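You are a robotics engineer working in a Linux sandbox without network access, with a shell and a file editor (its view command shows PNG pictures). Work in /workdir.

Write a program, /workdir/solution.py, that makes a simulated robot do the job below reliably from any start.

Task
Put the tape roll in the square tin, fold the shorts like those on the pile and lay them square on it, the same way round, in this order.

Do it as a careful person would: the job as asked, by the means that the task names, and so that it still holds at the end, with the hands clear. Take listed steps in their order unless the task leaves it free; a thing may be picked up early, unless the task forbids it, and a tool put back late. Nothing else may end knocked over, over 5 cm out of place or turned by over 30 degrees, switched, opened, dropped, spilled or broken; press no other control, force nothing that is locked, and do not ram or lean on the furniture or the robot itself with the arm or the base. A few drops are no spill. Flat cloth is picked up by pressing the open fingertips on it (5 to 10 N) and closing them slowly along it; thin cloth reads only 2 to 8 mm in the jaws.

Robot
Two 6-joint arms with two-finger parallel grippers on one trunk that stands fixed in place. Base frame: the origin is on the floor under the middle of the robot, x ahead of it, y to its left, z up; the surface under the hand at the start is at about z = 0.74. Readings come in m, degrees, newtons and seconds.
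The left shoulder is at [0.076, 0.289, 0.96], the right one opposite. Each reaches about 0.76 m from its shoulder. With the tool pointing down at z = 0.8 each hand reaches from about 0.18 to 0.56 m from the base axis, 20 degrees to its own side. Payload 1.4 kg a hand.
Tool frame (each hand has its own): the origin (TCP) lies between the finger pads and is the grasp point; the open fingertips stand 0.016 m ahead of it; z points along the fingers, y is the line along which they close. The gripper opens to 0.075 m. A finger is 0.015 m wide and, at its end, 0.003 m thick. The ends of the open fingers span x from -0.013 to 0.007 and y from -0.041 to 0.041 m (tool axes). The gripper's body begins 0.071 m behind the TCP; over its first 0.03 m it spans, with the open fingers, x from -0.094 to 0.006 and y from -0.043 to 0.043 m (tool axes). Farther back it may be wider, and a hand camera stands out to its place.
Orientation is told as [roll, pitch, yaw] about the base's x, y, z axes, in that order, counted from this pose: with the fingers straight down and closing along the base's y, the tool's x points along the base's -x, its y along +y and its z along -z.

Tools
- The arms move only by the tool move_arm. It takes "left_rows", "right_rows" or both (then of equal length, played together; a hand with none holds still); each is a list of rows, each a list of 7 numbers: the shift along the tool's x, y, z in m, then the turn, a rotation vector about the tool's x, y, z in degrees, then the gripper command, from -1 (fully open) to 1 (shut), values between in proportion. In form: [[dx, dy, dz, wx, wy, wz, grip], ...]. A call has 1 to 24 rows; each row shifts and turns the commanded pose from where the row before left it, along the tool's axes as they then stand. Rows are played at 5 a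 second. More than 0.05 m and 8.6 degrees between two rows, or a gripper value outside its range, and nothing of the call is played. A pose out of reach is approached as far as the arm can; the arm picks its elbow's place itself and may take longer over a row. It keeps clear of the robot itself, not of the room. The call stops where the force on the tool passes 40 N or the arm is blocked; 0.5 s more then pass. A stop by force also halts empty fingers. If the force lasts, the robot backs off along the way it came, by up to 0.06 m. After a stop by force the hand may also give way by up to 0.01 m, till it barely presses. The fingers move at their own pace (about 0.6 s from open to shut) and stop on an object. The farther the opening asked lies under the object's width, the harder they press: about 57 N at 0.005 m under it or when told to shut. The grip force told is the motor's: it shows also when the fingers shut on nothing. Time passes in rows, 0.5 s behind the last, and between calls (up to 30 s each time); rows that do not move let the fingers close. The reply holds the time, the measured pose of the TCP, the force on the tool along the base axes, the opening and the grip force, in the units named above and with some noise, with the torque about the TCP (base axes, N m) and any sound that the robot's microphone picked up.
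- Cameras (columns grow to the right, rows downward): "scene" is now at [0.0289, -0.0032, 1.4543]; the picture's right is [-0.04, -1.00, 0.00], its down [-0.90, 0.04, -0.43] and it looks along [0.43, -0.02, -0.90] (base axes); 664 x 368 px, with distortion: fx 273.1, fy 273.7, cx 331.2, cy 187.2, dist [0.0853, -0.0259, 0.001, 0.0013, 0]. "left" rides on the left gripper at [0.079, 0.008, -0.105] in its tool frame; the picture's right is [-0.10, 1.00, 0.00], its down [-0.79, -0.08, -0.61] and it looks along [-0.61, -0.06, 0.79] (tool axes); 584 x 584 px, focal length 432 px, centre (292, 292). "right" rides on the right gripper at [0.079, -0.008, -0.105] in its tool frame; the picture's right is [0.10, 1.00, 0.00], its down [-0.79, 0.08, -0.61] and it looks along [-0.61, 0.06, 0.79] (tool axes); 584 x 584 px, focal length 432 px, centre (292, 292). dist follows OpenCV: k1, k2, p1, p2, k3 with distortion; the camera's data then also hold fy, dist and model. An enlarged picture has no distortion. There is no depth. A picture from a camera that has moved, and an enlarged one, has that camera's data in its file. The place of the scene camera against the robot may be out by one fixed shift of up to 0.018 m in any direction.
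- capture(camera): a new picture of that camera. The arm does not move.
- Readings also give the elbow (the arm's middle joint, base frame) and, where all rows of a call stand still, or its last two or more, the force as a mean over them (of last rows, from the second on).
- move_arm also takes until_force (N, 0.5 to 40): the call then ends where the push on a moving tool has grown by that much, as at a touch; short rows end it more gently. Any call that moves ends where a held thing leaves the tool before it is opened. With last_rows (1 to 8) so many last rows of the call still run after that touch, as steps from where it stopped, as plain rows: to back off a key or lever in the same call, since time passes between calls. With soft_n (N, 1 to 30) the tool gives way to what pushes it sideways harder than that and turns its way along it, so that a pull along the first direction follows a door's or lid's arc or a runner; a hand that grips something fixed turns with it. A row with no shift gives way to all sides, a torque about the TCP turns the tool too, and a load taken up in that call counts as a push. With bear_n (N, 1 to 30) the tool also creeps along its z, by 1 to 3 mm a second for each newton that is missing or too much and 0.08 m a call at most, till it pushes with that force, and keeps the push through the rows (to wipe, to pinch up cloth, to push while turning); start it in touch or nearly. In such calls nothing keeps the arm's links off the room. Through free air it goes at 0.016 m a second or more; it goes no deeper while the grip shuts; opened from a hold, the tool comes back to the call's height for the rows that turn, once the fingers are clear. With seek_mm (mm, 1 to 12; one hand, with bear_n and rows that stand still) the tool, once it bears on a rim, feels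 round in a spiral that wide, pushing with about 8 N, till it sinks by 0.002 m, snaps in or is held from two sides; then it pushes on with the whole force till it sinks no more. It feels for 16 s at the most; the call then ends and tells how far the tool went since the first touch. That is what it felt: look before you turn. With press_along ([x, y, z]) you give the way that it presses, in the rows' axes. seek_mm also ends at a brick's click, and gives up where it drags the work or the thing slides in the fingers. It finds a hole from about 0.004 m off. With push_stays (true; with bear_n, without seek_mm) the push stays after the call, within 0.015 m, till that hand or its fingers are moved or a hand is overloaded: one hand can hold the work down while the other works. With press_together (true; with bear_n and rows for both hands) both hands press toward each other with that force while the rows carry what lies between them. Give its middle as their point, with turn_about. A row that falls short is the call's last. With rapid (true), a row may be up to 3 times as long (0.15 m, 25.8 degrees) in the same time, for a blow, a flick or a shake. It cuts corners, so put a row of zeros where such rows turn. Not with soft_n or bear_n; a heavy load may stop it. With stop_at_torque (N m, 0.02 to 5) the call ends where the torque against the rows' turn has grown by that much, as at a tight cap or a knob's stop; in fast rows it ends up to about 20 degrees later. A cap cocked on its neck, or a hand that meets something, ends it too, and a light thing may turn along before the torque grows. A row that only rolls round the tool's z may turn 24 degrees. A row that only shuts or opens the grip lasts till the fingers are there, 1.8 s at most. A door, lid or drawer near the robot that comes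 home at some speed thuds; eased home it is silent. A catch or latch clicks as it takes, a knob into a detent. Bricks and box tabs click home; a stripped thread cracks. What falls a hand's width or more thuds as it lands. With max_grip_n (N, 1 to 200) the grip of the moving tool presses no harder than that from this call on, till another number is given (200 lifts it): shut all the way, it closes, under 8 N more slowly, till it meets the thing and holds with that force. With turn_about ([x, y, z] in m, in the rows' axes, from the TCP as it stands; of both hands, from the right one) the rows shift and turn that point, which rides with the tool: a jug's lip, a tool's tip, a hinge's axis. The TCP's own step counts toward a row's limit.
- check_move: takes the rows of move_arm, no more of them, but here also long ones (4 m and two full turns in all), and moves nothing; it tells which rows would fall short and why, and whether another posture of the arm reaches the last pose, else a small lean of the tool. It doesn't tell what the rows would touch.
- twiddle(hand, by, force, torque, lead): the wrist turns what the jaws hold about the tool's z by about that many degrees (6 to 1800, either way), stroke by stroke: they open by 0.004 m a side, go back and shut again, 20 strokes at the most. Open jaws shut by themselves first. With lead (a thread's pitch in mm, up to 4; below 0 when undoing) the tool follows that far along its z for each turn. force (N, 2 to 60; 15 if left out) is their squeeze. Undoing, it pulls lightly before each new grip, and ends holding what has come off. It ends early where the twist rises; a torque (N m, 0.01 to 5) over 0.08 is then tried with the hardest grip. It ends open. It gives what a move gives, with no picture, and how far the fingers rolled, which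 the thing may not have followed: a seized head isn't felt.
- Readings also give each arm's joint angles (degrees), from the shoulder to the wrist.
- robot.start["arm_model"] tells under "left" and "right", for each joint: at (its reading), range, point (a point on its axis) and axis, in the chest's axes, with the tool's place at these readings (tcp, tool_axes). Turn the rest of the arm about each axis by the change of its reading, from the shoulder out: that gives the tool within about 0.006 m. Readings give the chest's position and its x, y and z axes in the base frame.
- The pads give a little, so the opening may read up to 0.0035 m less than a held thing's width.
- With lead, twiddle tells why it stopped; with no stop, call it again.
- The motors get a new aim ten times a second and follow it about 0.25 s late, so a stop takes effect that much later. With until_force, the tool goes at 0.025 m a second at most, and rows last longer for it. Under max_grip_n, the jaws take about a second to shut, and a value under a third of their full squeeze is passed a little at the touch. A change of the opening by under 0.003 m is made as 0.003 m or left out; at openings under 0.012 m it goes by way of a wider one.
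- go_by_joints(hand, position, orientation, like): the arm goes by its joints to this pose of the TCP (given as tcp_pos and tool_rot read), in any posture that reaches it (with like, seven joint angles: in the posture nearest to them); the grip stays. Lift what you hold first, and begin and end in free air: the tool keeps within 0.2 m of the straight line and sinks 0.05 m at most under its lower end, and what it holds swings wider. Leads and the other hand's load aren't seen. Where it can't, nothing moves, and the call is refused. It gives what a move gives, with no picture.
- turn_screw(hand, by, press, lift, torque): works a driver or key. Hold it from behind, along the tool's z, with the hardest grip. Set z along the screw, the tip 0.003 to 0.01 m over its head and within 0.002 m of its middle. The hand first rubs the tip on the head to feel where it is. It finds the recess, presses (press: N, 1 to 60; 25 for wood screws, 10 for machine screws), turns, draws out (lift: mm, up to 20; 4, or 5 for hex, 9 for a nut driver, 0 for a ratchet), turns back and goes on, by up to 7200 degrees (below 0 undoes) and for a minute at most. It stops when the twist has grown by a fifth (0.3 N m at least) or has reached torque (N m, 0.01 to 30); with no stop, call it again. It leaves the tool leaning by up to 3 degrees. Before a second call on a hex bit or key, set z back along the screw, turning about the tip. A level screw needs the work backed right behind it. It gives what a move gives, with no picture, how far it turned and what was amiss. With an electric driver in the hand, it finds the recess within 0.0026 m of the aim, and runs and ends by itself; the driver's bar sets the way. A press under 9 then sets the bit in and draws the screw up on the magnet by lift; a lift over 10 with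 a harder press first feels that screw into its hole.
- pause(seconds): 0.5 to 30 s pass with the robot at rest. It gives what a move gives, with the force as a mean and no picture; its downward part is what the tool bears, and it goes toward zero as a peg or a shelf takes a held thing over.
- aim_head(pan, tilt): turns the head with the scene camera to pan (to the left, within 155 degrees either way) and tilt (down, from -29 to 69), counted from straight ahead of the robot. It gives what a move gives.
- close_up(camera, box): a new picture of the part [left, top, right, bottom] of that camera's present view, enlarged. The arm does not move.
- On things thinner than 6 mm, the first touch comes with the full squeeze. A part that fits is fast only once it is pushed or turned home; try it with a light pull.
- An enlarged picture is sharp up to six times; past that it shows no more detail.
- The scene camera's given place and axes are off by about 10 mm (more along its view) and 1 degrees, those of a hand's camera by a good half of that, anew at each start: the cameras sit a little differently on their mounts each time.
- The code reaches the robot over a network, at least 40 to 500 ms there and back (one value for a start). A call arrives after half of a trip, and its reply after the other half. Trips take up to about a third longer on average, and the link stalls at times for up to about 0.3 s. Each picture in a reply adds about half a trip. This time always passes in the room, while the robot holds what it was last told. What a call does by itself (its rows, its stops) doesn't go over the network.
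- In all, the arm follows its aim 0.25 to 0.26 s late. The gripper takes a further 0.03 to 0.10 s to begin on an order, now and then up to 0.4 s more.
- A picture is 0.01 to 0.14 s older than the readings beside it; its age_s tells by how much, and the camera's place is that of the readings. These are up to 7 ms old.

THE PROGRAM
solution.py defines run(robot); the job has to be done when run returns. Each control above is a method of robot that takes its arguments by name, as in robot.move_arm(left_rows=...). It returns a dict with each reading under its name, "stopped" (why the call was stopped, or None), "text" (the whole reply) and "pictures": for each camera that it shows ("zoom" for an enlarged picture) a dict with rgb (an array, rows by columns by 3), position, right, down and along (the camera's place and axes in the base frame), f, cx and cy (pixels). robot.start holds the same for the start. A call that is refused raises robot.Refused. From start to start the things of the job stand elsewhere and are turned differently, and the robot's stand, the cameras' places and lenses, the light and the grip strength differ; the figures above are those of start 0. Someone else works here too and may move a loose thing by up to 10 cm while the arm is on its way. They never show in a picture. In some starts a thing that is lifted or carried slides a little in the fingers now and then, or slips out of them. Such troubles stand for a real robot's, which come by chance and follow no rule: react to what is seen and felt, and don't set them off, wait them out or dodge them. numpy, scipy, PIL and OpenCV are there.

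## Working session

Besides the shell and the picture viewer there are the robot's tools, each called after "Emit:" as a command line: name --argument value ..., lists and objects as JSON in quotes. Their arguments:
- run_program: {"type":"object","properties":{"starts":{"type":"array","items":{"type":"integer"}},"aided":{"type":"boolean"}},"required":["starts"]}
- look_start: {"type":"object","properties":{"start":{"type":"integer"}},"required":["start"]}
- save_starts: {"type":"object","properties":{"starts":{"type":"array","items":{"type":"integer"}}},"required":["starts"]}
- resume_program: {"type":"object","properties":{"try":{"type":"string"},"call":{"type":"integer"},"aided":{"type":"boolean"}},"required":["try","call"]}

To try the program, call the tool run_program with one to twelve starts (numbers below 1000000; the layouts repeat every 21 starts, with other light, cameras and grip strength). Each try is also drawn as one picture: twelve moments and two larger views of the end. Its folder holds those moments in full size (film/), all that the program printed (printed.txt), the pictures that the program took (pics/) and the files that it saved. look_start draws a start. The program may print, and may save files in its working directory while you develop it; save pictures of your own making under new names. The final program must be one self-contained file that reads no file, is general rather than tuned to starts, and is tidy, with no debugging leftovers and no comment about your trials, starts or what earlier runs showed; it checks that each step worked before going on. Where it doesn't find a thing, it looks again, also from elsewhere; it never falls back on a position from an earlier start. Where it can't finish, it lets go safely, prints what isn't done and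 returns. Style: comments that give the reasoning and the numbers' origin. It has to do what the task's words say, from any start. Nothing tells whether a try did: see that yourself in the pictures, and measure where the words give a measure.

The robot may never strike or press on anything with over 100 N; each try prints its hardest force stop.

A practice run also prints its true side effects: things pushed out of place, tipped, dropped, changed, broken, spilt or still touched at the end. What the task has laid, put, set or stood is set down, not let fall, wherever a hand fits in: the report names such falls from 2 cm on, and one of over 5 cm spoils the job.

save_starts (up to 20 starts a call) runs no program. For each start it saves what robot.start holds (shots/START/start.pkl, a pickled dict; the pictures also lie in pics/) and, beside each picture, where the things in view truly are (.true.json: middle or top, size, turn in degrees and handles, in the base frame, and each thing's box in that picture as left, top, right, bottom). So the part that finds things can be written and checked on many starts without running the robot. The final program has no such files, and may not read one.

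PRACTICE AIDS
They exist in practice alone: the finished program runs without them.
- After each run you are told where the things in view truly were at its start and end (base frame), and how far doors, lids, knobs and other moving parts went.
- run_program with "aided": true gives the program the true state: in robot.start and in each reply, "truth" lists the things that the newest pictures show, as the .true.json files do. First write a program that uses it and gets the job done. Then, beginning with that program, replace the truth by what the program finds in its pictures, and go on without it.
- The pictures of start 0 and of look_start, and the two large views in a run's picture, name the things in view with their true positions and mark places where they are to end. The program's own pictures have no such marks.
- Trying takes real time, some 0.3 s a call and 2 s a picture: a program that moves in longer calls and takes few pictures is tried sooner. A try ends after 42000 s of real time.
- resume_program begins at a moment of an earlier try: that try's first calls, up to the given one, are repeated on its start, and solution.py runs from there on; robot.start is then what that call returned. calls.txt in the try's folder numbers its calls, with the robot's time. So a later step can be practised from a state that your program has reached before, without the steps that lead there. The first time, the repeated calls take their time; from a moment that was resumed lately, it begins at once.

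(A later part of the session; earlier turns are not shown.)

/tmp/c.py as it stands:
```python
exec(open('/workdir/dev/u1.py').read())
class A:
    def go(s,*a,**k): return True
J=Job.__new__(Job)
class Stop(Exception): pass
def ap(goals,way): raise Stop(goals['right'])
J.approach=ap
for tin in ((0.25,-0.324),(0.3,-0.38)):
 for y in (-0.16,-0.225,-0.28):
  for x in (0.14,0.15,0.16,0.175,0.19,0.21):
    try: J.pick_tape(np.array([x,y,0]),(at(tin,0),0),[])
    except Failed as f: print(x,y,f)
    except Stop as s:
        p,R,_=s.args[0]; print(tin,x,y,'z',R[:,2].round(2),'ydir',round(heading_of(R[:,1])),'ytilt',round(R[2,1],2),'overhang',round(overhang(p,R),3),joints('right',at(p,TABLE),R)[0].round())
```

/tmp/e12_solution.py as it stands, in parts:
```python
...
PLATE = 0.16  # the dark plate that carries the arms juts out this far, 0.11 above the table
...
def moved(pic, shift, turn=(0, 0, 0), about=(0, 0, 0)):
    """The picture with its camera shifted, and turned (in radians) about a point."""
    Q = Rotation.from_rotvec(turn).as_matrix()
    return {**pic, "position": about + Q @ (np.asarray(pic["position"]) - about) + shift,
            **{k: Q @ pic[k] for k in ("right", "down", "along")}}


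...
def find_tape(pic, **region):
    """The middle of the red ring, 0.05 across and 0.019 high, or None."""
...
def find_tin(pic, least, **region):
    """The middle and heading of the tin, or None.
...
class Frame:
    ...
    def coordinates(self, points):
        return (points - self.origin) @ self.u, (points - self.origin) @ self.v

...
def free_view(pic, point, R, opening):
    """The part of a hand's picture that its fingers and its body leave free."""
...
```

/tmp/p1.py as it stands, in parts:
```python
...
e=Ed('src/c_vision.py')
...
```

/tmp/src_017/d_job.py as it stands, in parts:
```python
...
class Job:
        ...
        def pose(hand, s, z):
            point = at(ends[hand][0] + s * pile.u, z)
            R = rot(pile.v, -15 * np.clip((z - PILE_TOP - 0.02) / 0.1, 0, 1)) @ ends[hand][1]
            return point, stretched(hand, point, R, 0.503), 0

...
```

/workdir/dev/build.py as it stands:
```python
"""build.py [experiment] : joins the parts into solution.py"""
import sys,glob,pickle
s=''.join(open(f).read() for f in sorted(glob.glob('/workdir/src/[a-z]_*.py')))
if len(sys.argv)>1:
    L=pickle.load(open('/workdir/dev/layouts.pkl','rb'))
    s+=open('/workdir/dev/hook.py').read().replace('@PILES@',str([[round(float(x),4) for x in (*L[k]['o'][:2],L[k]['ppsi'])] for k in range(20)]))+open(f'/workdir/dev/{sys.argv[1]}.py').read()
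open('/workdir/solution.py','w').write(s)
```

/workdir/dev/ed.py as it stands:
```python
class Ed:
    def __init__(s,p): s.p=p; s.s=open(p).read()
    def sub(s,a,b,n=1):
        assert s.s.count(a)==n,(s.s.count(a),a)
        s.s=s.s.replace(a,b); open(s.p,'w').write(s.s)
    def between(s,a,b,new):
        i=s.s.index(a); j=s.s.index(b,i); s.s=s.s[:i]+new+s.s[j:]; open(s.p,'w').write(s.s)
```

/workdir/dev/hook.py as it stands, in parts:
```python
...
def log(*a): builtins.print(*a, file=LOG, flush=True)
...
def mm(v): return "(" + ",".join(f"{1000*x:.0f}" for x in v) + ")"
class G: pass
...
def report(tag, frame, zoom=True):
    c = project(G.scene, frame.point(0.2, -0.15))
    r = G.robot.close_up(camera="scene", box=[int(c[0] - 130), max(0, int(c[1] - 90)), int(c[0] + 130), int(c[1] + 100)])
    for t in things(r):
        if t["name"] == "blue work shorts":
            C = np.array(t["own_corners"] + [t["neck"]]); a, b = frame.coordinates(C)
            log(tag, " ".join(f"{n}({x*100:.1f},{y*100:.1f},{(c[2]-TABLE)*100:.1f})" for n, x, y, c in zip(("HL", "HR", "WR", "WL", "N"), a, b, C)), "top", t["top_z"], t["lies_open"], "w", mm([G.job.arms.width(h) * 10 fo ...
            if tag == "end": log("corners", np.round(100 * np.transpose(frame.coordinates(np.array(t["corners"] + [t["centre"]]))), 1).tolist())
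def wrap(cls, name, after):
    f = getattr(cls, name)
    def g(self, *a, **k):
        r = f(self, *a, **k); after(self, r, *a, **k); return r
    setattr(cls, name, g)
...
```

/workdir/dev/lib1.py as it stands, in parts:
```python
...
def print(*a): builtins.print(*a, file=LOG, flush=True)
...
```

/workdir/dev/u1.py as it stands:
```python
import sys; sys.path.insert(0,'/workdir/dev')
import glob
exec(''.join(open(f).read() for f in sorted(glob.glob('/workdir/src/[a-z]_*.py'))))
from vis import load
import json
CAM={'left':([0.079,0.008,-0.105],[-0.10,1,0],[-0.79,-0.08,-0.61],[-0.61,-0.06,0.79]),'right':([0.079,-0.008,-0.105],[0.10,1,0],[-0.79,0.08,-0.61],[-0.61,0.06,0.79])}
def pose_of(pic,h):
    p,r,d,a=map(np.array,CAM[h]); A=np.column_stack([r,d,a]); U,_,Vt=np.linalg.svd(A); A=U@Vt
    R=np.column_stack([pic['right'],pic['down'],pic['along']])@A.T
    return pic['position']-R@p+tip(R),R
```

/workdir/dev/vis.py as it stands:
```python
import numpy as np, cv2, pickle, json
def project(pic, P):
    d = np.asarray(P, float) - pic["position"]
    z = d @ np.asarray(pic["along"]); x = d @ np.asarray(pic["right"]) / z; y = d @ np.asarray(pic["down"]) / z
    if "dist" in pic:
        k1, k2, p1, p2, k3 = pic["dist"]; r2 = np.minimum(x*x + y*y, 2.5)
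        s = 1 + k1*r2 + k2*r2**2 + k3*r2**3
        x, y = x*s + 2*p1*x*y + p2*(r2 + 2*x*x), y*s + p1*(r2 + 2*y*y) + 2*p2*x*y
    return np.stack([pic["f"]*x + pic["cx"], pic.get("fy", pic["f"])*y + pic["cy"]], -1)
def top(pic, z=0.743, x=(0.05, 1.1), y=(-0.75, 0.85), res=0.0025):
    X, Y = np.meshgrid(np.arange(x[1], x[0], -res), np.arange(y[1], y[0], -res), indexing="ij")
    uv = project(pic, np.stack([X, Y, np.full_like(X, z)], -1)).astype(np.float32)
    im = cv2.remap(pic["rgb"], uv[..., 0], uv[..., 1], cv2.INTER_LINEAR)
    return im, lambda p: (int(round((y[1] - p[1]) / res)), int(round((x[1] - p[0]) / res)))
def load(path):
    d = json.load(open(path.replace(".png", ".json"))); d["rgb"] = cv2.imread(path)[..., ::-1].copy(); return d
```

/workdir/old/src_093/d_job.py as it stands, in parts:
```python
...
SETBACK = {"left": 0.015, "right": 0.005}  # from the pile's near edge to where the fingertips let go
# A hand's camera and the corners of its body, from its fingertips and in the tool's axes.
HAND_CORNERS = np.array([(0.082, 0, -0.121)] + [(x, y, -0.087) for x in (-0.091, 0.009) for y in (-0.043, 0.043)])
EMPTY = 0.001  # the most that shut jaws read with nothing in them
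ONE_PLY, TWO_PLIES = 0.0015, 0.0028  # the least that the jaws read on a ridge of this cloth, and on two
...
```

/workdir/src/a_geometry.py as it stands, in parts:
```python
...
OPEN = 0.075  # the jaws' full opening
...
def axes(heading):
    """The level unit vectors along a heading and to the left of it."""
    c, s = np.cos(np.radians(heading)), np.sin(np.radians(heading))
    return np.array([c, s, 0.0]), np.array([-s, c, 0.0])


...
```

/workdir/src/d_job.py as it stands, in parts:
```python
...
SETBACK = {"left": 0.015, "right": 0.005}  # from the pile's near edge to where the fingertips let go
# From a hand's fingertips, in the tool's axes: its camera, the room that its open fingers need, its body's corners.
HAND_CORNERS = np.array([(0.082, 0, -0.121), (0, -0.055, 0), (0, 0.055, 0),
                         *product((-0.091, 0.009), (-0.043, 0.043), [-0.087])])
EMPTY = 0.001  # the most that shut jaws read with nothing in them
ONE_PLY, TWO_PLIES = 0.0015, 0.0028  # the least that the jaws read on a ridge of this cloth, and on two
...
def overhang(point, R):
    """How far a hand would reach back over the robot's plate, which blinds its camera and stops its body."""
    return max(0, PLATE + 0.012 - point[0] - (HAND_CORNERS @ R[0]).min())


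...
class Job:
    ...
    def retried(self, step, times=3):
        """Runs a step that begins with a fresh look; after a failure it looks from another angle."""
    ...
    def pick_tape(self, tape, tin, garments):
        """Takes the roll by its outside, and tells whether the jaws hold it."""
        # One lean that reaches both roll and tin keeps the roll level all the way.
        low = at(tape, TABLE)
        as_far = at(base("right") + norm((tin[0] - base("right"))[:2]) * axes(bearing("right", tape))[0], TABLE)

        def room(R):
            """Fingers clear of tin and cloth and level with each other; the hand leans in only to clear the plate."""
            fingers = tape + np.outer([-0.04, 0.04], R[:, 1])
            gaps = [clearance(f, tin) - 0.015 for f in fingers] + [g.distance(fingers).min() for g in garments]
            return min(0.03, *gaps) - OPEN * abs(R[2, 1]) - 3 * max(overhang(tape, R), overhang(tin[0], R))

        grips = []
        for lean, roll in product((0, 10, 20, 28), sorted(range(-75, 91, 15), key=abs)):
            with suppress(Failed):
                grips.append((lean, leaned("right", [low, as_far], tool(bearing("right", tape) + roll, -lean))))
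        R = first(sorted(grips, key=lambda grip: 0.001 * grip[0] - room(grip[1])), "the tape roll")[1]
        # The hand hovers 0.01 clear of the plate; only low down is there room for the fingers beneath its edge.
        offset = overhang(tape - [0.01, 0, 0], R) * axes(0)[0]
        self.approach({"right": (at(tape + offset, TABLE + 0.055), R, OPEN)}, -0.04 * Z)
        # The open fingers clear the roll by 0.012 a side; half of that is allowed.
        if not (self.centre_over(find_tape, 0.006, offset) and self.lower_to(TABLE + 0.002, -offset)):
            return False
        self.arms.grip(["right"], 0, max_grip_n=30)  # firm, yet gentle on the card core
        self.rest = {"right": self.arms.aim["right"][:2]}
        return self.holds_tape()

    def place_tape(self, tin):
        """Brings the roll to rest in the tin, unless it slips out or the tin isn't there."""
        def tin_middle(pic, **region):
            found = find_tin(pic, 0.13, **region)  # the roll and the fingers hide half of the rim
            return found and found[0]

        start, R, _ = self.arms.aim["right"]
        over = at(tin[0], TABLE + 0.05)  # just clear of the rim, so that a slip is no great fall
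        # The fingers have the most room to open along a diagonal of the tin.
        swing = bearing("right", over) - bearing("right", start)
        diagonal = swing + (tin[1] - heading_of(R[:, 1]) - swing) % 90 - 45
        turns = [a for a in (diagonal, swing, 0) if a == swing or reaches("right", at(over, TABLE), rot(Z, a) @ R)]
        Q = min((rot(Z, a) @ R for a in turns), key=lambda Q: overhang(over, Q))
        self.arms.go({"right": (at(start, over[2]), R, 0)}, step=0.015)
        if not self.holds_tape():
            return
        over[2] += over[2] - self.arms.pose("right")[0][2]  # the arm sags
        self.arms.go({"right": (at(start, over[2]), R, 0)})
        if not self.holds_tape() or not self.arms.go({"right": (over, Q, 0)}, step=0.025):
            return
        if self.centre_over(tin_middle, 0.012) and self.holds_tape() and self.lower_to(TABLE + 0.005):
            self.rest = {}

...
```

```bash
cd /workdir; cat runs/099_start324/log.txt | cut -c1-300; tail -34 runs/099_start324/calls.txt | tr '\n' ';'
cat > /tmp/a.py <<'E'
exec(open('/workdir/dev/u1.py').read())
ims=[]
for f in sorted(glob.glob(f'runs/{sys.argv[1]}/pics/*right.png'))[-8:]:
    pic=load(f); p,R=pose_of(pic,'right')
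    pic=moved(pic,R@np.array([-2,5,5])/1000); pic['free']=free_view(pic,p,R,0.075)
    print(f[-13:],p.round(3),R[:,2].round(2),find_tape(pic),find_tin(pic,0.42,high=(0.9,0.4)))
    ims.append(cv2.resize(pic['rgb'],(330,330),interpolation=cv2.INTER_AREA))
ims+=[0*ims[0]]*(8-len(ims))
cv2.imwrite('m0.png',np.vstack([np.hstack(ims[:4]),np.hstack(ims[4:])])[...,::-1])
E
python /tmp/a.py 099_start324
```

```text
pile 9 0.3476 -0.2183 11.0848
    rapid 14 5.4
  mount 20 [-1.4  0.5 -0.3] {'l': '(16,4,-10)', 'r': '(-2,5,5)'}
  pick False (170,-226,750) 0.0071
  PLAY failed 83.9 None [('right hand out of reach, approached as far as the arm can', "row 2 (row 2: the arm would meet the robot's body; short by 0.026 m and 0.0 degrees)")]
  withdraw 87
  withdraw 119 can't see the tape roll and the tin
40 67.0 s move_arm;41 67.3 s capture;42 70.0 s move_arm;43 71.4 s move_arm;44 71.7 s capture;45 72.8 s move_arm;46 73.1 s capture;47 74.2 s move_arm;48 76.5 s move_arm;49 79.9 s move_arm;50 81.7 s move_arm;51 82.7 s move_arm;52 83.9 s move_arm;53 86.9 s move_arm;54 88.5 s aim_head;55 88.8 s capture;56 91.3 s aim_head;57 91.6 s capture;58 94.1 s aim_head;59 94.4 s capture;60 97.2 s aim_head;61 97.4 s capture;62 100.3 s aim_head;63 100.6 s capture;64 104.8 s move_arm;65 105.9 s move_arm;66 106.2 s capture;67 110.1 s move_arm;68 111.2 s move_arm;69 111.5 s capture;70 113.8 s move_arm;71 114.7 s move_arm;72 115.8 s move_arm;73 119.1 s move_arm;033_right.png [ 0.337 -0.034  0.789] [ 0.01  0.02 -1.  ] None None
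047_right.png [ 0.252 -0.423  0.925] [ 0.01  0.01 -1.  ] None (array([ 0.262, -0.342,  0.   ]), 0)
051_right.png [ 0.255 -0.123  0.927] [ 0.01  0.01 -1.  ] [ 0.17596086 -0.2155486   0.        ] None
054_right.png [ 0.202 -0.215  0.8  ] [-0.45  0.08 -0.89] [ 0.17420941 -0.22505725  0.        ] None
057_right.png [ 0.191 -0.224  0.797] [-0.47  0.08 -0.88] [ 0.17517695 -0.22549383  0.        ] None
080_right.png [ 0.25  -0.421  0.924] [ 0.02  0.   -1.  ] None (array([ 0.258, -0.342,  0.   ]), 0)
083_right.png [ 0.249 -0.122  0.925] [ 0.02  0.01 -1.  ] None None
```

View /workdir/m0.png

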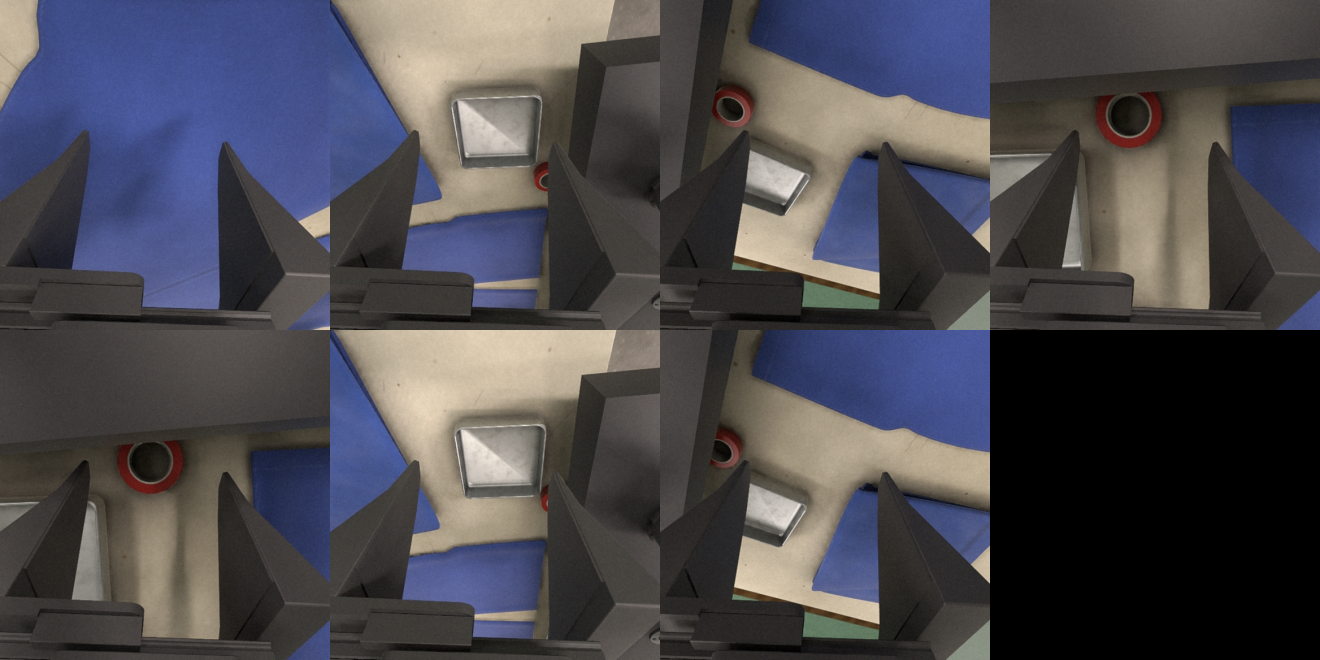

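```bash
cd /workdir; sed -i 's/product((0, 10, 20, 28), sorted/product((0, 10, 18), sorted/' src/d_job.py; python dev/build.py e6; grep -n "(0, 10, 18)" src/d_job.py
```

```text
228:        for lean, roll in product((0, 10, 18), sorted(range(-75, 91, 15), key=abs)):
```

Emit:
resume_program --try "095_start324" --call 18 --aided true

```text
start 324: the program ran to its end; ended at 346 s after 224 calls; force stops 0; side effects: none; picture: runs/100_start324/film.png
truly, at the start (base frame, m): tape roll middle [0.24, -0.218, 0.749], turned -35.0 degrees; tin top [0.25, -0.324, 0.744], turned -4.0 degrees; blue work shorts middle [0.425, 0.165, 0.743], its own corners (two of the hem, then the upper outer ends) [[0.2, 0.491, 0.747], [0.174, -0.143, 0.746], [0.658, -0.043, 0.747], [0.673, 0.349, 0.751]], the middle of its top edge [0.666, 0.155, 0.742], 100% lying open; square tin middle [0.25, -0.324, 0.755], turned -4.0 degrees; folded work shorts middle [0.508, -0.341, 0.764], turned -79.0 degrees; folded work shorts middle [0.504, -0.346, 0.748], turned -81.0 degrees
truly, at the end (base frame, m): tape roll middle [0.175, -0.225, 0.749], turned -27.0 degrees; tin top [0.25, -0.324, 0.744], turned -4.0 degrees; blue work shorts middle [0.425, 0.165, 0.743], its own corners (two of the hem, then the upper outer ends) [[0.2, 0.491, 0.747], [0.174, -0.143, 0.746], [0.658, -0.043, 0.747], [0.673, 0.349, 0.751]], the middle of its top edge [0.666, 0.155, 0.742], 100% lying open; square tin middle [0.25, -0.324, 0.755], turned -4.0 degrees
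Not done: put the tape roll in the tin; fold one leg of the shorts over the other; fold the shorts across and lay them square on the pile. Reason: the tape roll won't go into the tin
```

```bash
cd /workdir; cat runs/100_start324/log.txt | cut -c1-300 | head -12; python /tmp/a.py 100_start324
```

```text
pile 9 0.3476 -0.2183 11.0848
    rapid 14 5.4
  mount 20 [-1.4  0.5 -0.3] {'l': '(16,4,-10)', 'r': '(-2,6,5)'}
  PLAY failed 76.8 None [('right hand out of reach, approached as far as the arm can', "row 1 (row 1: the arm would meet the robot's body; short by 0.022 m and 1.0 degrees)")]
  pick False (203,-222,780) 0.075
  withdraw 83
  PLAY failed 112.3 None [('right hand out of reach, approached as far as the arm can', "row 1 (row 1: the arm would meet the robot's body; short by 0.014 m and 0.0 degrees)")]
  pick False (203,-227,794) 0.075
  withdraw 118
  PLAY failed 147.7 None [('right hand out of reach, approached as far as the arm can', "row 1 (row 1: the arm would meet the robot's body; short by 0.014 m and 0.0 degrees)")]
  pick False (202,-228,793) 0.075
  withdraw 154
220_right.png [ 0.249 -0.421  0.921] [-0.  0. -1.] [ 0.1891009  -0.24311886  0.        ] (array([ 0.258, -0.34 ,  0.   ]), 0)
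223_right.png [ 0.215 -0.244  0.795] [-0.25  0.18 -0.95] [ 0.17444085 -0.22654489  0.        ] None
225_right.png [ 0.204 -0.232  0.793] [-0.26  0.18 -0.95] [ 0.17646277 -0.22550338  0.        ] None
227_right.png [ 0.203 -0.227  0.793] [-0.26  0.18 -0.95] [ 0.17657204 -0.22600258  0.        ] None
248_right.png [ 0.25  -0.42   0.922] [ 0.01  0.01 -1.  ] None (array([ 0.258, -0.342,  0.   ]), 0)
251_right.png [ 0.25  -0.118  0.926] [ 0.01  0.02 -1.  ] [ 0.17607816 -0.21528276  0.        ] None
254_right.png [ 0.217 -0.209  0.797] [-0.24 -0.16 -0.96] [ 0.17511086 -0.22298502  0.        ] None
256_right.png [ 0.208 -0.224  0.793] [-0.26 -0.17 -0.95] [ 0.1764321  -0.22296296  0.        ] None
```

View /workdir/m0.png

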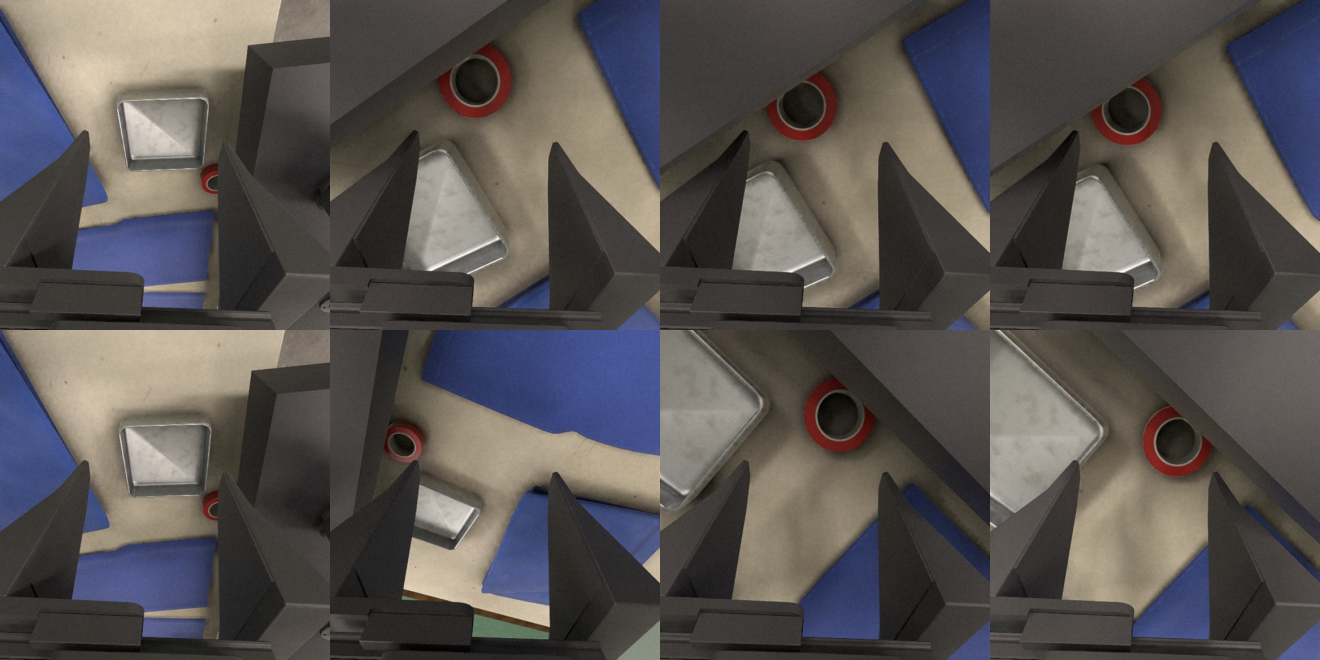

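```bash
cd /workdir; cat > /tmp/p.py <<'E'
exec(open('dev/ed.py').read()); e=Ed('src/d_job.py')
e.sub("""# From a hand's fingertips, in the tool's axes: its camera, the room that its open fingers need, its body's corners.
HAND_CORNERS = np.array([(0.082, 0, -0.121), (0, -0.055, 0), (0, 0.055, 0),
                         *product((-0.091, 0.009), (-0.043, 0.043), [-0.087])])
""","""# A hand's camera and the corners of its body, from its fingertips and in the tool's axes.
HAND_CORNERS = np.array([(0.082, 0, -0.121), *product((-0.091, 0.009), (-0.043, 0.043), [-0.087])])
""")
e.sub('''            """Fingers clear of tin and cloth and level with each other; the hand leans in only to clear the plate."""
''','''            """Fingers clear of tin and cloth and level with each other; the hand leans in only to clear the plate.

            The plate counts most for the fingers, since the arm won't bring them within 0.022 of it.
            """
''')
e.sub('''            return min(0.03, *gaps) - OPEN * abs(R[2, 1]) - 3 * max(overhang(tape, R), overhang(tin[0], R))
''','''            cramped = max(overhang(tape, R), overhang(tin[0], R)) + 3 * max(0, PLATE + 0.022 - fingers[:, 0].min())
            return min(0.03, *gaps) - OPEN * abs(R[2, 1]) - 3 * cramped
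''')
E
python /tmp/p.py; python dev/build.py e6; awk 'length>120' src/*.py;  sed -i 's/(0.14,0.15,0.16,0.175,0.19,0.21)/(0.16,0.175,0.19,0.2,0.21,0.24)/' /tmp/c.py; python /tmp/c.py | head -18 | cut -c1-140
```

```text
(0.25, -0.324) 0.16 -0.16 z [-0.31  0.03 -0.95] ydir 84 ytilt 0.0 overhang 0 [ 28.  32. 128.  35.  10.  32.]
(0.25, -0.324) 0.175 -0.16 z [-0.31 -0.03 -0.95] ydir 96 ytilt 0.0 overhang 0 [ 31.  33. 125.  38.   8.  24.]
(0.25, -0.324) 0.19 -0.16 z [-0.31 -0.01 -0.95] ydir 92 ytilt 0.0 overhang 0 [ 30.  33. 126.  37.   8.  27.]
(0.25, -0.324) 0.2 -0.16 z [-0.3  -0.08 -0.95] ydir 105 ytilt 0.0 overhang 0 [ 34.  34. 124.  39.   6.  18.]
(0.25, -0.324) 0.21 -0.16 z [-0.23 -0.21 -0.95] ydir 133 ytilt 0.0 overhang 0 [ 43.  34. 124.  40.  -0.  -0.]
(0.25, -0.324) 0.24 -0.16 z [ 0.  0. -1.] ydir 128 ytilt 0.0 overhang 0 [ 37.  24. 134.  22.   0.  -1.]
(0.25, -0.324) 0.16 -0.225 z [-0.31  0.04 -0.95] ydir 82 ytilt 0.0 overhang 0 [ 14.  29. 134.  34.   7.  21.]
(0.25, -0.324) 0.175 -0.225 z [-0.31 -0.02 -0.95] ydir 93 ytilt 0.0 overhang 0 [ 18.  30. 132.  35.   4.  14.]
(0.25, -0.324) 0.19 -0.225 z [-0.31  0.   -0.95] ydir 90 ytilt 0.0 overhang 0 [ 17.  30. 133.  35.   5.  16.]
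(0.25, -0.324) 0.2 -0.225 z [-0.27 -0.15 -0.95] ydir 118 ytilt 0.0 overhang 0 [ 26.  30. 132.  36.  -1.  -2.]
(0.25, -0.324) 0.21 -0.225 z [-0.23 -0.21 -0.95] ydir 132 ytilt 0.0 overhang 0 [ 31.  29. 134.  35.  -3. -10.]
(0.25, -0.324) 0.24 -0.225 z [ 0.  0. -1.] ydir 173 ytilt 0.0 overhang 0 [ 32.  16. 148.  16.   0. -51.]
(0.25, -0.324) 0.16 -0.28 z [-0.31  0.02 -0.95] ydir 86 ytilt 0.0 overhang 0 [  3.  28. 135.  34.   2.   7.]
(0.25, -0.324) 0.175 -0.28 z [-0.31  0.03 -0.95] ydir 85 ytilt 0.0 overhang 0 [  3.  28. 136.  34.   2.   8.]
(0.25, -0.324) 0.19 -0.28 z [-0.31  0.03 -0.95] ydir 84 ytilt 0.0 overhang 0 [  2.  28. 136.  34.   3.   8.]
(0.25, -0.324) 0.2 -0.28 z [-0.29  0.12 -0.95] ydir 68 ytilt 0.0 overhang 0 [ -3.  27. 138.  32.   6.  18.]
(0.25, -0.324) 0.21 -0.28 z [-0.25  0.19 -0.95] ydir 53 ytilt 0.0 overhang 0 [ -8.  25. 142.  29.   9.  28.]
(0.25, -0.324) 0.24 -0.28 z [ 0.  0. -1.] ydir -174 ytilt 0.0 overhang 0 [ 19.  11. 155.  14.   0. -77.]
```

Emit:
resume_program --try "095_start324" --call 18 --aided true

```text
start 324: the program ran to its end; ended at 254 s after 141 calls; force stops 0; side effects: none; picture: runs/101_start324/film.png
truly, at the start (base frame, m): tape roll middle [0.24, -0.218, 0.749], turned -35.0 degrees; tin top [0.25, -0.324, 0.744], turned -4.0 degrees; blue work shorts middle [0.425, 0.165, 0.743], its own corners (two of the hem, then the upper outer ends) [[0.2, 0.491, 0.747], [0.174, -0.143, 0.746], [0.658, -0.043, 0.747], [0.673, 0.349, 0.751]], the middle of its top edge [0.666, 0.155, 0.742], 100% lying open; square tin middle [0.25, -0.324, 0.755], turned -4.0 degrees; folded work shorts middle [0.508, -0.341, 0.764], turned -79.0 degrees; folded work shorts middle [0.504, -0.346, 0.748], turned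 -81.0 degrees
truly, at the end (base frame, m): tape roll middle [0.256, -0.332, 0.753], turned -69.0 degrees; tin top [0.258, -0.338, 0.744], turned -2.0 degrees; blue work shorts middle [0.485, -0.326, 0.781], its own corners (two of the hem, then the upper outer ends) [[0.567, -0.495, 0.771], [0.602, -0.49, 0.77], [0.641, -0.357, 0.776], [0.632, -0.337, 0.79]], the middle of its top edge [0.597, -0.164, 0.778], 32% lying open; square tin middle [0.258, -0.338, 0.755], turned -2.0 degrees
```

```bash
cd /workdir; grep -vE "locate|^at|re \(" runs/101_start324/log.txt | cut -c1-230; sed -i 's/\[-8:\]/[int(sys.argv[2]):][:8]/' /tmp/a.py; python /tmp/a.py 101_start324 2
```

```text
pile 9 0.3476 -0.2183 11.0848
    rapid 14 5.6
  mount 20 [-1.4  0.5 -0.3] {'l': '(16,3,-10)', 'r': '(-2,6,5)'}
  pick False (179,-224,756) 0.0747
  PLAY failed 79.2 None [('right hand out of reach, approached as far as the arm can', "row 1 (row 1: the arm would meet the robot's body; short by 0.013 m and 0.0 degrees)")]
  withdraw 82
  pick True (176,-223,746) 0.0484
  PLAY failed 119.4 None [('right hand out of reach, approached as far as the arm can', "row 1 (row 1: the arm would meet the robot's body; short by 0.016 m and 1.0 degrees)")]
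  PLAY failed 120.4 None [('right hand out of reach, approached as far as the arm can', "row 1 (row 1: the arm would meet the robot's body; short by 0.039 m and 0.0 degrees)")]
  place (257,-343,749) 0.048 127.2
  withdraw 133
  sight l(-11,-18,4)(-2,1,-2)
  sight l(-26,9,-6)(1,2,-2)
  pinch l w=1.9 d=(5,10,7) r=[2 0 0]
folded HL(1.8,-31.0,1.9) HR(0.1,-31.8,0.2) WR(48.0,-19.7,0.5) WL(48.6,-16.6,1.4) N(47.9,0.2,0.5) top 0.766 0.52 w (750,750)
  sight l(-17,-2,12)(-0,-2,-1) r(-8,-22,-1)(-1,-0,-3)
  sight l(-9,6,-3)(1,-1,-4) r(-5,-1,-4)(1,-1,1)
  pinch l w=7.4 d=(20,-1,0) r=[-2  5  0] r w=6.2 d=(11,3,0) r=[1 6 0]
notch 42.2965719651132
up HL(6.7,-29.6,2.6) HR(3.9,-31.0,1.3) WR(45.6,-19.8,0.5) WL(45.6,-17.1,1.7) N(45.3,-0.0,0.5) top 0.824 0.44 w (74,62)
  lifted (74,62)
    rapid 6 2.5
landed (159,-50) (68,53)
  waist 4
mid HL(20.3,-30.7,2.0) HR(23.1,-30.5,0.3) WR(30.1,-19.0,0.6) WL(30.5,-16.8,2.7) N(30.9,0.6,2.0) top 0.828 0.3 w (68,53)
end HL(16.2,-31.4,3.1) HR(19.7,-31.6,3.0) WR(26.1,-19.3,3.6) WL(25.6,-17.1,5.0) N(25.5,0.5,3.8) top 0.806 0.32 w (750,747)
corners [[25.4, 0.9], [0.6, 0.0], [-0.6, -27.5], [19.7, -31.6], [11.4, -13.2]]
051_right.png [ 0.255 -0.122  0.927] [ 0.01  0.01 -1.  ] [ 0.17597391 -0.21560078  0.        ] None
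054_right.png [ 0.228 -0.216  0.801] [-0.29 -0.03 -0.96] [ 0.17465292 -0.22451241  0.        ] None
057_right.png [ 0.215 -0.224  0.797] [-0.32 -0.03 -0.95] [ 0.17602066 -0.22468176  0.        ] None
079_right.png [ 0.253 -0.417  0.923] [ 0.01 -0.   -1.  ] None (array([ 0.26, -0.34,  0.  ]), 0)
082_right.png [ 0.251 -0.117  0.923] [ 0.01  0.01 -1.  ] [ 0.17398954 -0.21133473  0.        ] None
086_right.png [ 0.227 -0.211  0.798] [-0.29  0.03 -0.96] [ 0.17310116 -0.2204063   0.        ] None
088_right.png [ 0.217 -0.219  0.795] [-0.31  0.03 -0.95] [ 0.17467819 -0.22066578  0.        ] None
098_right.png [ 0.261 -0.341  0.828] [-0.2   0.23 -0.95] None None
```

View /workdir/m0.png

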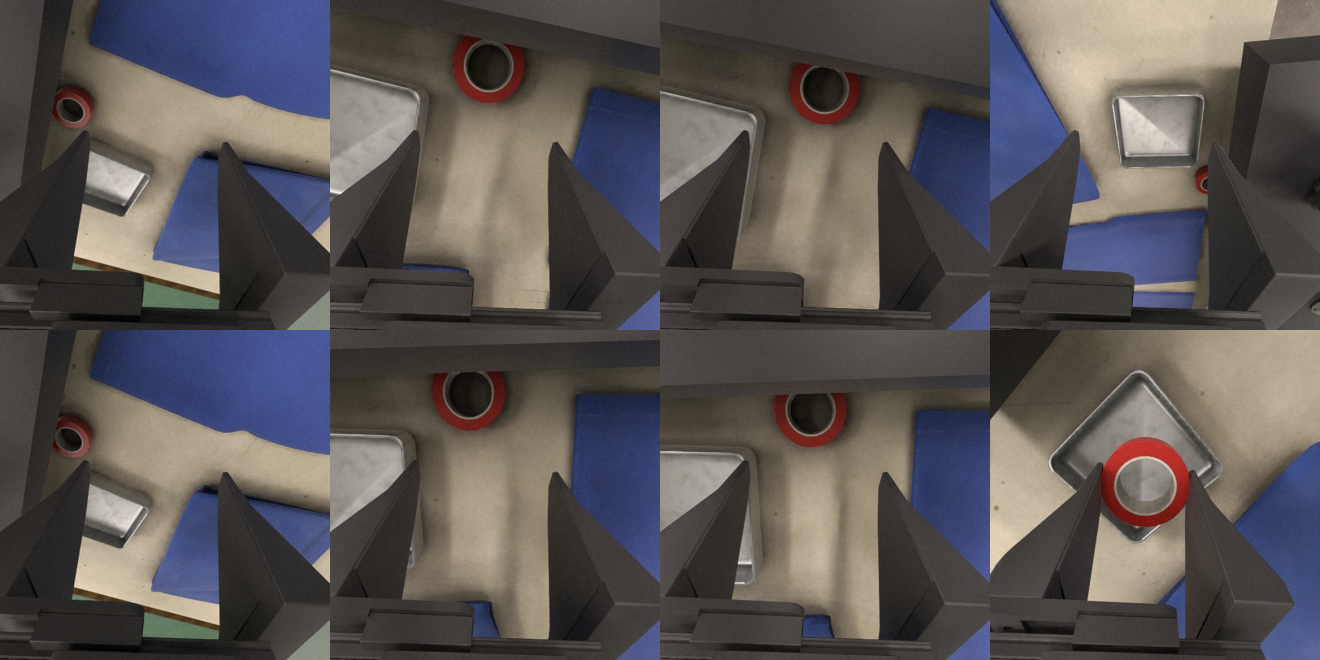

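```bash
cd /workdir; cat > /tmp/p.py <<'E'
exec(open('dev/ed.py').read()); e=Ed('src/d_job.py')
e.sub("""        start, R, _ = self.arms.aim["right"]
""","""        start, R, _ = self.arms.aim["right"]
        start = start + [overhang(start, R), 0, 0]  # the lift leads out from under the plate
""")
E
python /tmp/p.py; cat > dev/e23.py <<'E'
def _p(s, r, paths, **k):
    t = [l for l in s.reply["text"].splitlines() if "out of reach" in l]
    if t: log("    short", len(paths["left"]), t[0][55:200])
    if list(paths) == ["left"] and len(paths["left"]) == 20:
        log("  stroke end off", mm(s.pose("left")[0] - paths["left"][-1][0]), "cmd", mm(paths["left"][-1][0])); report("held", G.shorts)
wrap(Arms, "play", _p)
wrap(Job, "sight", lambda s, r, P, *a: log("  plan", mm(G.shorts.coordinates(P["left"][0])), mm(P["left"][0])))
wrap(Job, "pinch", lambda s, r, *a: report("bit", G.shorts))
def run(robot):
    job = Job(robot); job.retried(job.check_cameras); job.retried(job.fold_in_half, 4); report("folded", G.shorts)
    log("heading", round(job.shorts.heading - G.shorts.heading, 2))
E
python dev/build.py e23
```

```text
(no output)
```

Emit:
run_program --starts '[324,366,387,345,335,398]' --aided true

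```text
start 324: the program ran to its end; ended at 60 s after 34 calls; force stops 0; side effects: none; picture: runs/102_start324/film.png
truly, at the start (base frame, m): tape roll middle [0.24, -0.218, 0.749], turned -35.0 degrees; tin top [0.25, -0.324, 0.744], turned -4.0 degrees; blue work shorts middle [0.425, 0.165, 0.743], its own corners (two of the hem, then the upper outer ends) [[0.2, 0.491, 0.747], [0.174, -0.143, 0.746], [0.658, -0.043, 0.747], [0.673, 0.349, 0.751]], the middle of its top edge [0.666, 0.155, 0.742], 100% lying open; square tin middle [0.25, -0.324, 0.755], turned -4.0 degrees; folded work shorts middle [0.508, -0.341, 0.764], turned -79.0 degrees; folded work shorts middle [0.504, -0.346, 0.748], turned -81.0 degrees
truly, at the end (base frame, m): tape roll middle [0.24, -0.219, 0.749], turned -34.0 degrees; tin top [0.25, -0.324, 0.744], turned -4.0 degrees; blue work shorts middle [0.417, 0.025, 0.746], its own corners (two of the hem, then the upper outer ends) [[0.182, -0.147, 0.756], [0.175, -0.144, 0.742], [0.657, -0.042, 0.745], [0.654, -0.022, 0.752]], the middle of its top edge [0.661, 0.153, 0.755], 51% lying open; square tin middle [0.25, -0.324, 0.755], turned -4.0 degrees

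start 366: the program ran to its end; ended at 58 s after 34 calls; force stops 0; side effects: none; picture: runs/102_start366/film.png
truly, at the start (base frame, m): tape roll middle [0.24, -0.218, 0.749], turned -35.0 degrees; tin top [0.25, -0.324, 0.744], turned -4.0 degrees; blue work shorts middle [0.425, 0.165, 0.743], its own corners (two of the hem, then the upper outer ends) [[0.2, 0.491, 0.747], [0.174, -0.143, 0.746], [0.658, -0.043, 0.747], [0.673, 0.349, 0.751]], the middle of its top edge [0.666, 0.155, 0.742], 100% lying open; square tin middle [0.25, -0.324, 0.755], turned -4.0 degrees; folded work shorts middle [0.508, -0.341, 0.764], turned -79.0 degrees; folded work shorts middle [0.504, -0.346, 0.748], turned -81.0 degrees
truly, at the end (base frame, m): tape roll middle [0.24, -0.218, 0.749], turned -35.0 degrees; tin top [0.25, -0.324, 0.744], turned -4.0 degrees; blue work shorts middle [0.416, 0.027, 0.746], its own corners (two of the hem, then the upper outer ends) [[0.175, -0.131, 0.755], [0.175, -0.144, 0.742], [0.657, -0.042, 0.745], [0.65, -0.026, 0.756]], the middle of its top edge [0.662, 0.153, 0.754], 51% lying open; square tin middle [0.25, -0.324, 0.755], turned -4.0 degrees

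start 387: the program ran to its end; ended at 76 s after 44 calls; force stops 0; side effects: none; picture: runs/102_start387/film.png
truly, at the start (base frame, m): tape roll middle [0.24, -0.218, 0.749], turned -35.0 degrees; tin top [0.25, -0.324, 0.744], turned -4.0 degrees; blue work shorts middle [0.425, 0.165, 0.743], its own corners (two of the hem, then the upper outer ends) [[0.2, 0.491, 0.747], [0.174, -0.143, 0.746], [0.658, -0.043, 0.747], [0.673, 0.349, 0.751]], the middle of its top edge [0.666, 0.155, 0.742], 100% lying open; square tin middle [0.25, -0.324, 0.755], turned -4.0 degrees; folded work shorts middle [0.508, -0.341, 0.764], turned -79.0 degrees; folded work shorts middle [0.504, -0.346, 0.748], turned -81.0 degrees
truly, at the end (base frame, m): tape roll middle [0.24, -0.218, 0.749], turned -35.0 degrees; tin top [0.25, -0.324, 0.744], turned -4.0 degrees; blue work shorts middle [0.42, 0.032, 0.745], its own corners (two of the hem, then the upper outer ends) [[0.193, -0.126, 0.765], [0.175, -0.144, 0.743], [0.658, -0.042, 0.746], [0.661, -0.006, 0.754]], the middle of its top edge [0.663, 0.157, 0.744], 52% lying open; square tin middle [0.25, -0.324, 0.755], turned -4.0 degrees

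start 345: the program ran to its end; ended at 74 s after 38 calls; force stops 0; side effects: none; picture: runs/102_start345/film.png
truly, at the start (base frame, m): tape roll middle [0.24, -0.218, 0.749], turned -34.0 degrees; tin top [0.25, -0.324, 0.744], turned -3.0 degrees; blue work shorts middle [0.425, 0.165, 0.743], its own corners (two of the hem, then the upper outer ends) [[0.2, 0.491, 0.747], [0.174, -0.143, 0.746], [0.658, -0.043, 0.747], [0.673, 0.35, 0.751]], the middle of its top edge [0.666, 0.155, 0.742], 100% lying open; square tin middle [0.25, -0.324, 0.755], turned -3.0 degrees; folded work shorts middle [0.508, -0.34, 0.764], turned -79.0 degrees; folded work shorts middle [0.504, -0.345, 0.748], turned -81.0 degrees
truly, at the end (base frame, m): tape roll middle [0.24, -0.218, 0.749], turned -34.0 degrees; tin top [0.25, -0.324, 0.744], turned -3.0 degrees; blue work shorts middle [0.417, 0.029, 0.746], its own corners (two of the hem, then the upper outer ends) [[0.184, -0.123, 0.77], [0.174, -0.144, 0.743], [0.658, -0.043, 0.745], [0.651, -0.017, 0.754]], the middle of its top edge [0.662, 0.153, 0.752], 52% lying open; square tin middle [0.25, -0.324, 0.755], turned -3.0 degrees

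start 335: the program ran to its end; ended at 57 s after 31 calls; force stops 0; side effects: none; picture: runs/102_start335/film.png
truly, at the start (base frame, m): tape roll middle [0.303, -0.216, 0.749], turned -4.0 degrees; tin top [0.279, -0.384, 0.744], turned -95.0 degrees; blue work shorts middle [0.449, 0.164, 0.743], its own corners (two of the hem, then the upper outer ends) [[0.238, 0.5, 0.747], [0.185, -0.132, 0.746], [0.673, -0.054, 0.747], [0.705, 0.338, 0.751]], the middle of its top edge [0.69, 0.144, 0.742], 100% lying open; square tin middle [0.279, -0.384, 0.755], turned -95.0 degrees; folded work shorts middle [0.55, -0.309, 0.764], turned -92.0 degrees; folded work shorts middle [0.542, -0.321, 0.748], turned -94.0 degrees
truly, at the end (base frame, m): tape roll middle [0.303, -0.216, 0.749], turned -4.0 degrees; tin top [0.279, -0.384, 0.744], turned -95.0 degrees; blue work shorts middle [0.434, 0.027, 0.746], its own corners (two of the hem, then the upper outer ends) [[0.187, -0.111, 0.764], [0.185, -0.133, 0.743], [0.673, -0.054, 0.745], [0.664, -0.041, 0.757]], the middle of its top edge [0.686, 0.139, 0.756], 51% lying open; square tin middle [0.279, -0.384, 0.755], turned -95.0 degrees

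start 398: the program ran to its end; ended at 53 s after 28 calls; force stops 0; side effects: none; picture: runs/102_start398/film.png
truly, at the start (base frame, m): tape roll middle [0.303, -0.216, 0.749], turned -4.0 degrees; tin top [0.279, -0.384, 0.744], turned -95.0 degrees; blue work shorts middle [0.449, 0.164, 0.743], its own corners (two of the hem, then the upper outer ends) [[0.238, 0.5, 0.747], [0.185, -0.132, 0.746], [0.673, -0.054, 0.747], [0.705, 0.338, 0.751]], the middle of its top edge [0.69, 0.144, 0.742], 100% lying open; square tin middle [0.279, -0.384, 0.755], turned -95.0 degrees; folded work shorts middle [0.55, -0.309, 0.764], turned -92.0 degrees; folded work shorts middle [0.542, -0.321, 0.748], turned -94.0 degrees
truly, at the end (base frame, m): tape roll middle [0.303, -0.216, 0.749], turned -4.0 degrees; tin top [0.279, -0.384, 0.744], turned -95.0 degrees; blue work shorts middle [0.435, 0.026, 0.745], its own corners (two of the hem, then the upper outer ends) [[0.189, -0.121, 0.761], [0.185, -0.134, 0.742], [0.673, -0.055, 0.744], [0.668, -0.037, 0.753]], the middle of its top edge [0.686, 0.139, 0.755], 51% lying open; square tin middle [0.279, -0.384, 0.755], turned -95.0 degrees
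```

```bash
cd /workdir; for d in runs/102_start*; do echo == $d; grep -v mount $d/log.txt | cut -c1-150 | sed 's/ top .*//'; done
```

```text
== runs/102_start324
pile 9 0.3476 -0.2183 11.0848
    locate (11,13,-2)
    locate (8,15,-1)
  sight l(-9,-17,-1)(-1,0,-2)
  plan (73,-287) (248,-116,740)
    locate (21,-13,2)
    locate (23,-13,0)
  sight l(-26,13,-4)(2,2,-2)
  plan (82,294) (282,464,740)
  pinch l w=2.2 d=(4,4,8) r=[ 0 -1  0]
bit HL(2.2,30.6,3.4) HR(0.2,-31.7,0.5) WR(47.9,-19.5,0.6) WL(47.6,19.8,1.1) N(47.8,0.3,0.2)
  stroke end off (6,4,5) cmd (239,-137,749)
held HL(3.0,-26.7,4.2) HR(0.2,-31.7,0.4) WR(47.9,-19.5,0.6) WL(47.4,-17.3,1.5) N(47.4,0.2,1.2)
folded HL(0.9,-32.1,1.6) HR(0.2,-31.8,0.2) WR(47.9,-19.5,0.5) WL(47.5,-17.5,1.2) N(47.4,-0.0,1.5)
heading -0.35
== runs/102_start335
pile 3 0.4582 -0.1741 3.0189
    locate (9,-1,0)
  sight l(-10,0,-3)(-0,1,2)
  plan (68,-295) (254,-116,740)
    locate (12,-12,1)
    locate (13,-12,1)
  sight l(-14,11,-3)(0,1,2)
  plan (80,288) (316,463,740)
  pinch l w=2.4 d=(-1,-7,4) r=[-2  0  0]
bit HL(1.6,31.5,0.2) HR(0.1,-31.8,0.5) WR(48.1,-19.7,0.6) WL(47.7,19.8,1.0) N(47.9,0.2,0.2)
  stroke end off (2,3,8) cmd (244,-108,747)
held HL(0.8,-26.1,2.8) HR(0.1,-31.8,0.4) WR(48.1,-19.7,0.5) WL(47.0,-18.4,1.7) N(47.7,-0.3,1.6)
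folded HL(0.1,-29.6,2.4) HR(0.1,-31.8,0.3) WR(48.1,-19.7,0.5) WL(47.0,-18.4,1.7) N(47.7,-0.3,1.6)
heading -0.36
== runs/102_start345
pile 9 0.3476 -0.2183 11.0848
    locate (2,16,-0)
    locate (3,17,-1)
  sight l(-2,-19,-1)(-1,0,-2)
  plan (66,-283) (241,-111,740)
    locate (5,-10,3)
  sight l(-5,8,-5)(1,1,-2)
  plan (66,298) (266,469,740)
  pinch l w=1.5 d=(3,8,6) r=[2 0 0]
bit HL(0.1,31.8,0.7) HR(0.1,-31.7,0.4) WR(48.0,-19.8,0.5) WL(47.9,19.7,1.0) N(47.9,0.2,0.2)
  pinch l w=4.6 d=(3,3,5) r=[ 0 -1  0]
bit HL(1.6,31.8,0.5) HR(0.2,-31.7,0.5) WR(48.0,-19.7,0.6) WL(47.8,19.7,1.1) N(47.9,0.2,0.2)
  stroke end off (6,5,5) cmd (239,-129,749)
held HL(3.6,-24.7,2.8) HR(0.1,-31.7,0.4) WR(48.0,-19.7,0.5) WL(47.1,-17.0,1.5) N(47.6,-0.2,1.5)
folded HL(1.0,-29.7,3.0) HR(0.1,-31.8,0.3) WR(48.0,-19.7,0.5) WL(47.2,-17.1,1.4) N(47.5,-0.1,1.2)
heading 0.07
== runs/102_start366
pile 9 0.3476 -0.2183 11.0848
    locate (10,18,-2)
    locate (11,19,-1)
  sight l(-11,-22,-2)(-1,0,-3)
  plan (75,-281) (250,-110,740)
    locate (15,-8,2)
    locate (16,-8,2)
  sight l(-17,7,-4)(1,1,-3)
  plan (76,300) (276,470,740)
  pinch l w=2.4 d=(4,3,6) r=[0 0 0]
bit HL(0.9,31.5,2.3) HR(0.2,-31.7,0.5) WR(47.9,-19.5,0.6) WL(47.6,19.8,1.1) N(47.8,0.3,0.2)
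  stroke end off (6,4,6) cmd (238,-136,748)
held HL(1.1,-27.2,4.3) HR(0.2,-31.7,0.4) WR(47.9,-19.5,0.6) WL(47.1,-18.1,1.6) N(47.5,-0.1,1.5)
folded HL(0.1,-30.5,1.5) HR(0.2,-31.8,0.2) WR(47.9,-19.5,0.5) WL(47.1,-18.0,1.6) N(47.5,-0.0,1.4)
heading 0.26
== runs/102_start387
pile 9 0.3476 -0.2183 11.0848
    locate (-1,15,-1)
    locate None
    locate None
    locate (-5,16,-1)
  sight l(4,-19,-2)(-1,-0,-2)
  plan (72,-284) (246,-112,740)
    locate (6,-10,1)
  sight l(-6,6,-5)(0,1,-2)
  plan (67,297) (267,468,740)
  pinch l w=1.5 d=(2,9,6) r=[2 0 0]
bit HL(0.6,32.1,0.3) HR(0.1,-31.7,0.4) WR(48.0,-19.7,0.5) WL(47.9,19.8,1.0) N(47.9,0.2,0.2)
  pinch l w=2.2 d=(-1,3,5) r=[1 1 0]
bit HL(0.7,32.0,0.1) HR(0.2,-31.7,0.5) WR(48.0,-19.5,0.6) WL(47.5,20.0,1.1) N(47.8,0.4,0.2)
  stroke end off (3,6,6) cmd (250,-130,748)
held HL(2.4,-25.5,1.8) HR(0.2,-31.7,0.4) WR(48.0,-19.5,0.6) WL(48.1,-15.9,1.4) N(47.6,0.4,0.4)
folded HL(1.9,-29.9,2.5) HR(0.2,-31.8,0.3) WR(48.0,-19.5,0.6) WL(48.1,-15.9,1.4) N(47.6,0.4,0.4)
heading 0.74
== runs/102_start398
pile 3 0.4582 -0.1741 3.0189
    locate (-6,3,-1)
  sight l(7,-5,-2)(-0,1,2)
  plan (57,-292) (243,-112,740)
    locate (-4,-7,0)
  sight l(3,5,-3)(0,0,1)
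  plan (61,290) (298,468,740)
  pinch l w=2.6 d=(0,-7,4) r=[-2  0  0]
bit HL(1.9,31.5,0.1) HR(0.1,-31.8,0.5) WR(48.1,-19.7,0.5) WL(47.8,19.8,1.0) N(48.0,0.2,0.2)
  stroke end off (5,3,6) cmd (251,-109,748)
held HL(0.9,-26.7,1.2) HR(0.1,-31.8,0.4) WR(48.1,-19.8,0.5) WL(47.4,-17.8,1.6) N(47.7,-0.1,1.3)
folded HL(0.4,-30.6,2.1) HR(0.1,-31.9,0.2) WR(48.1,-19.8,0.4) WL(47.4,-18.0,1.3) N(47.7,-0.3,1.5)
heading -0.22
```

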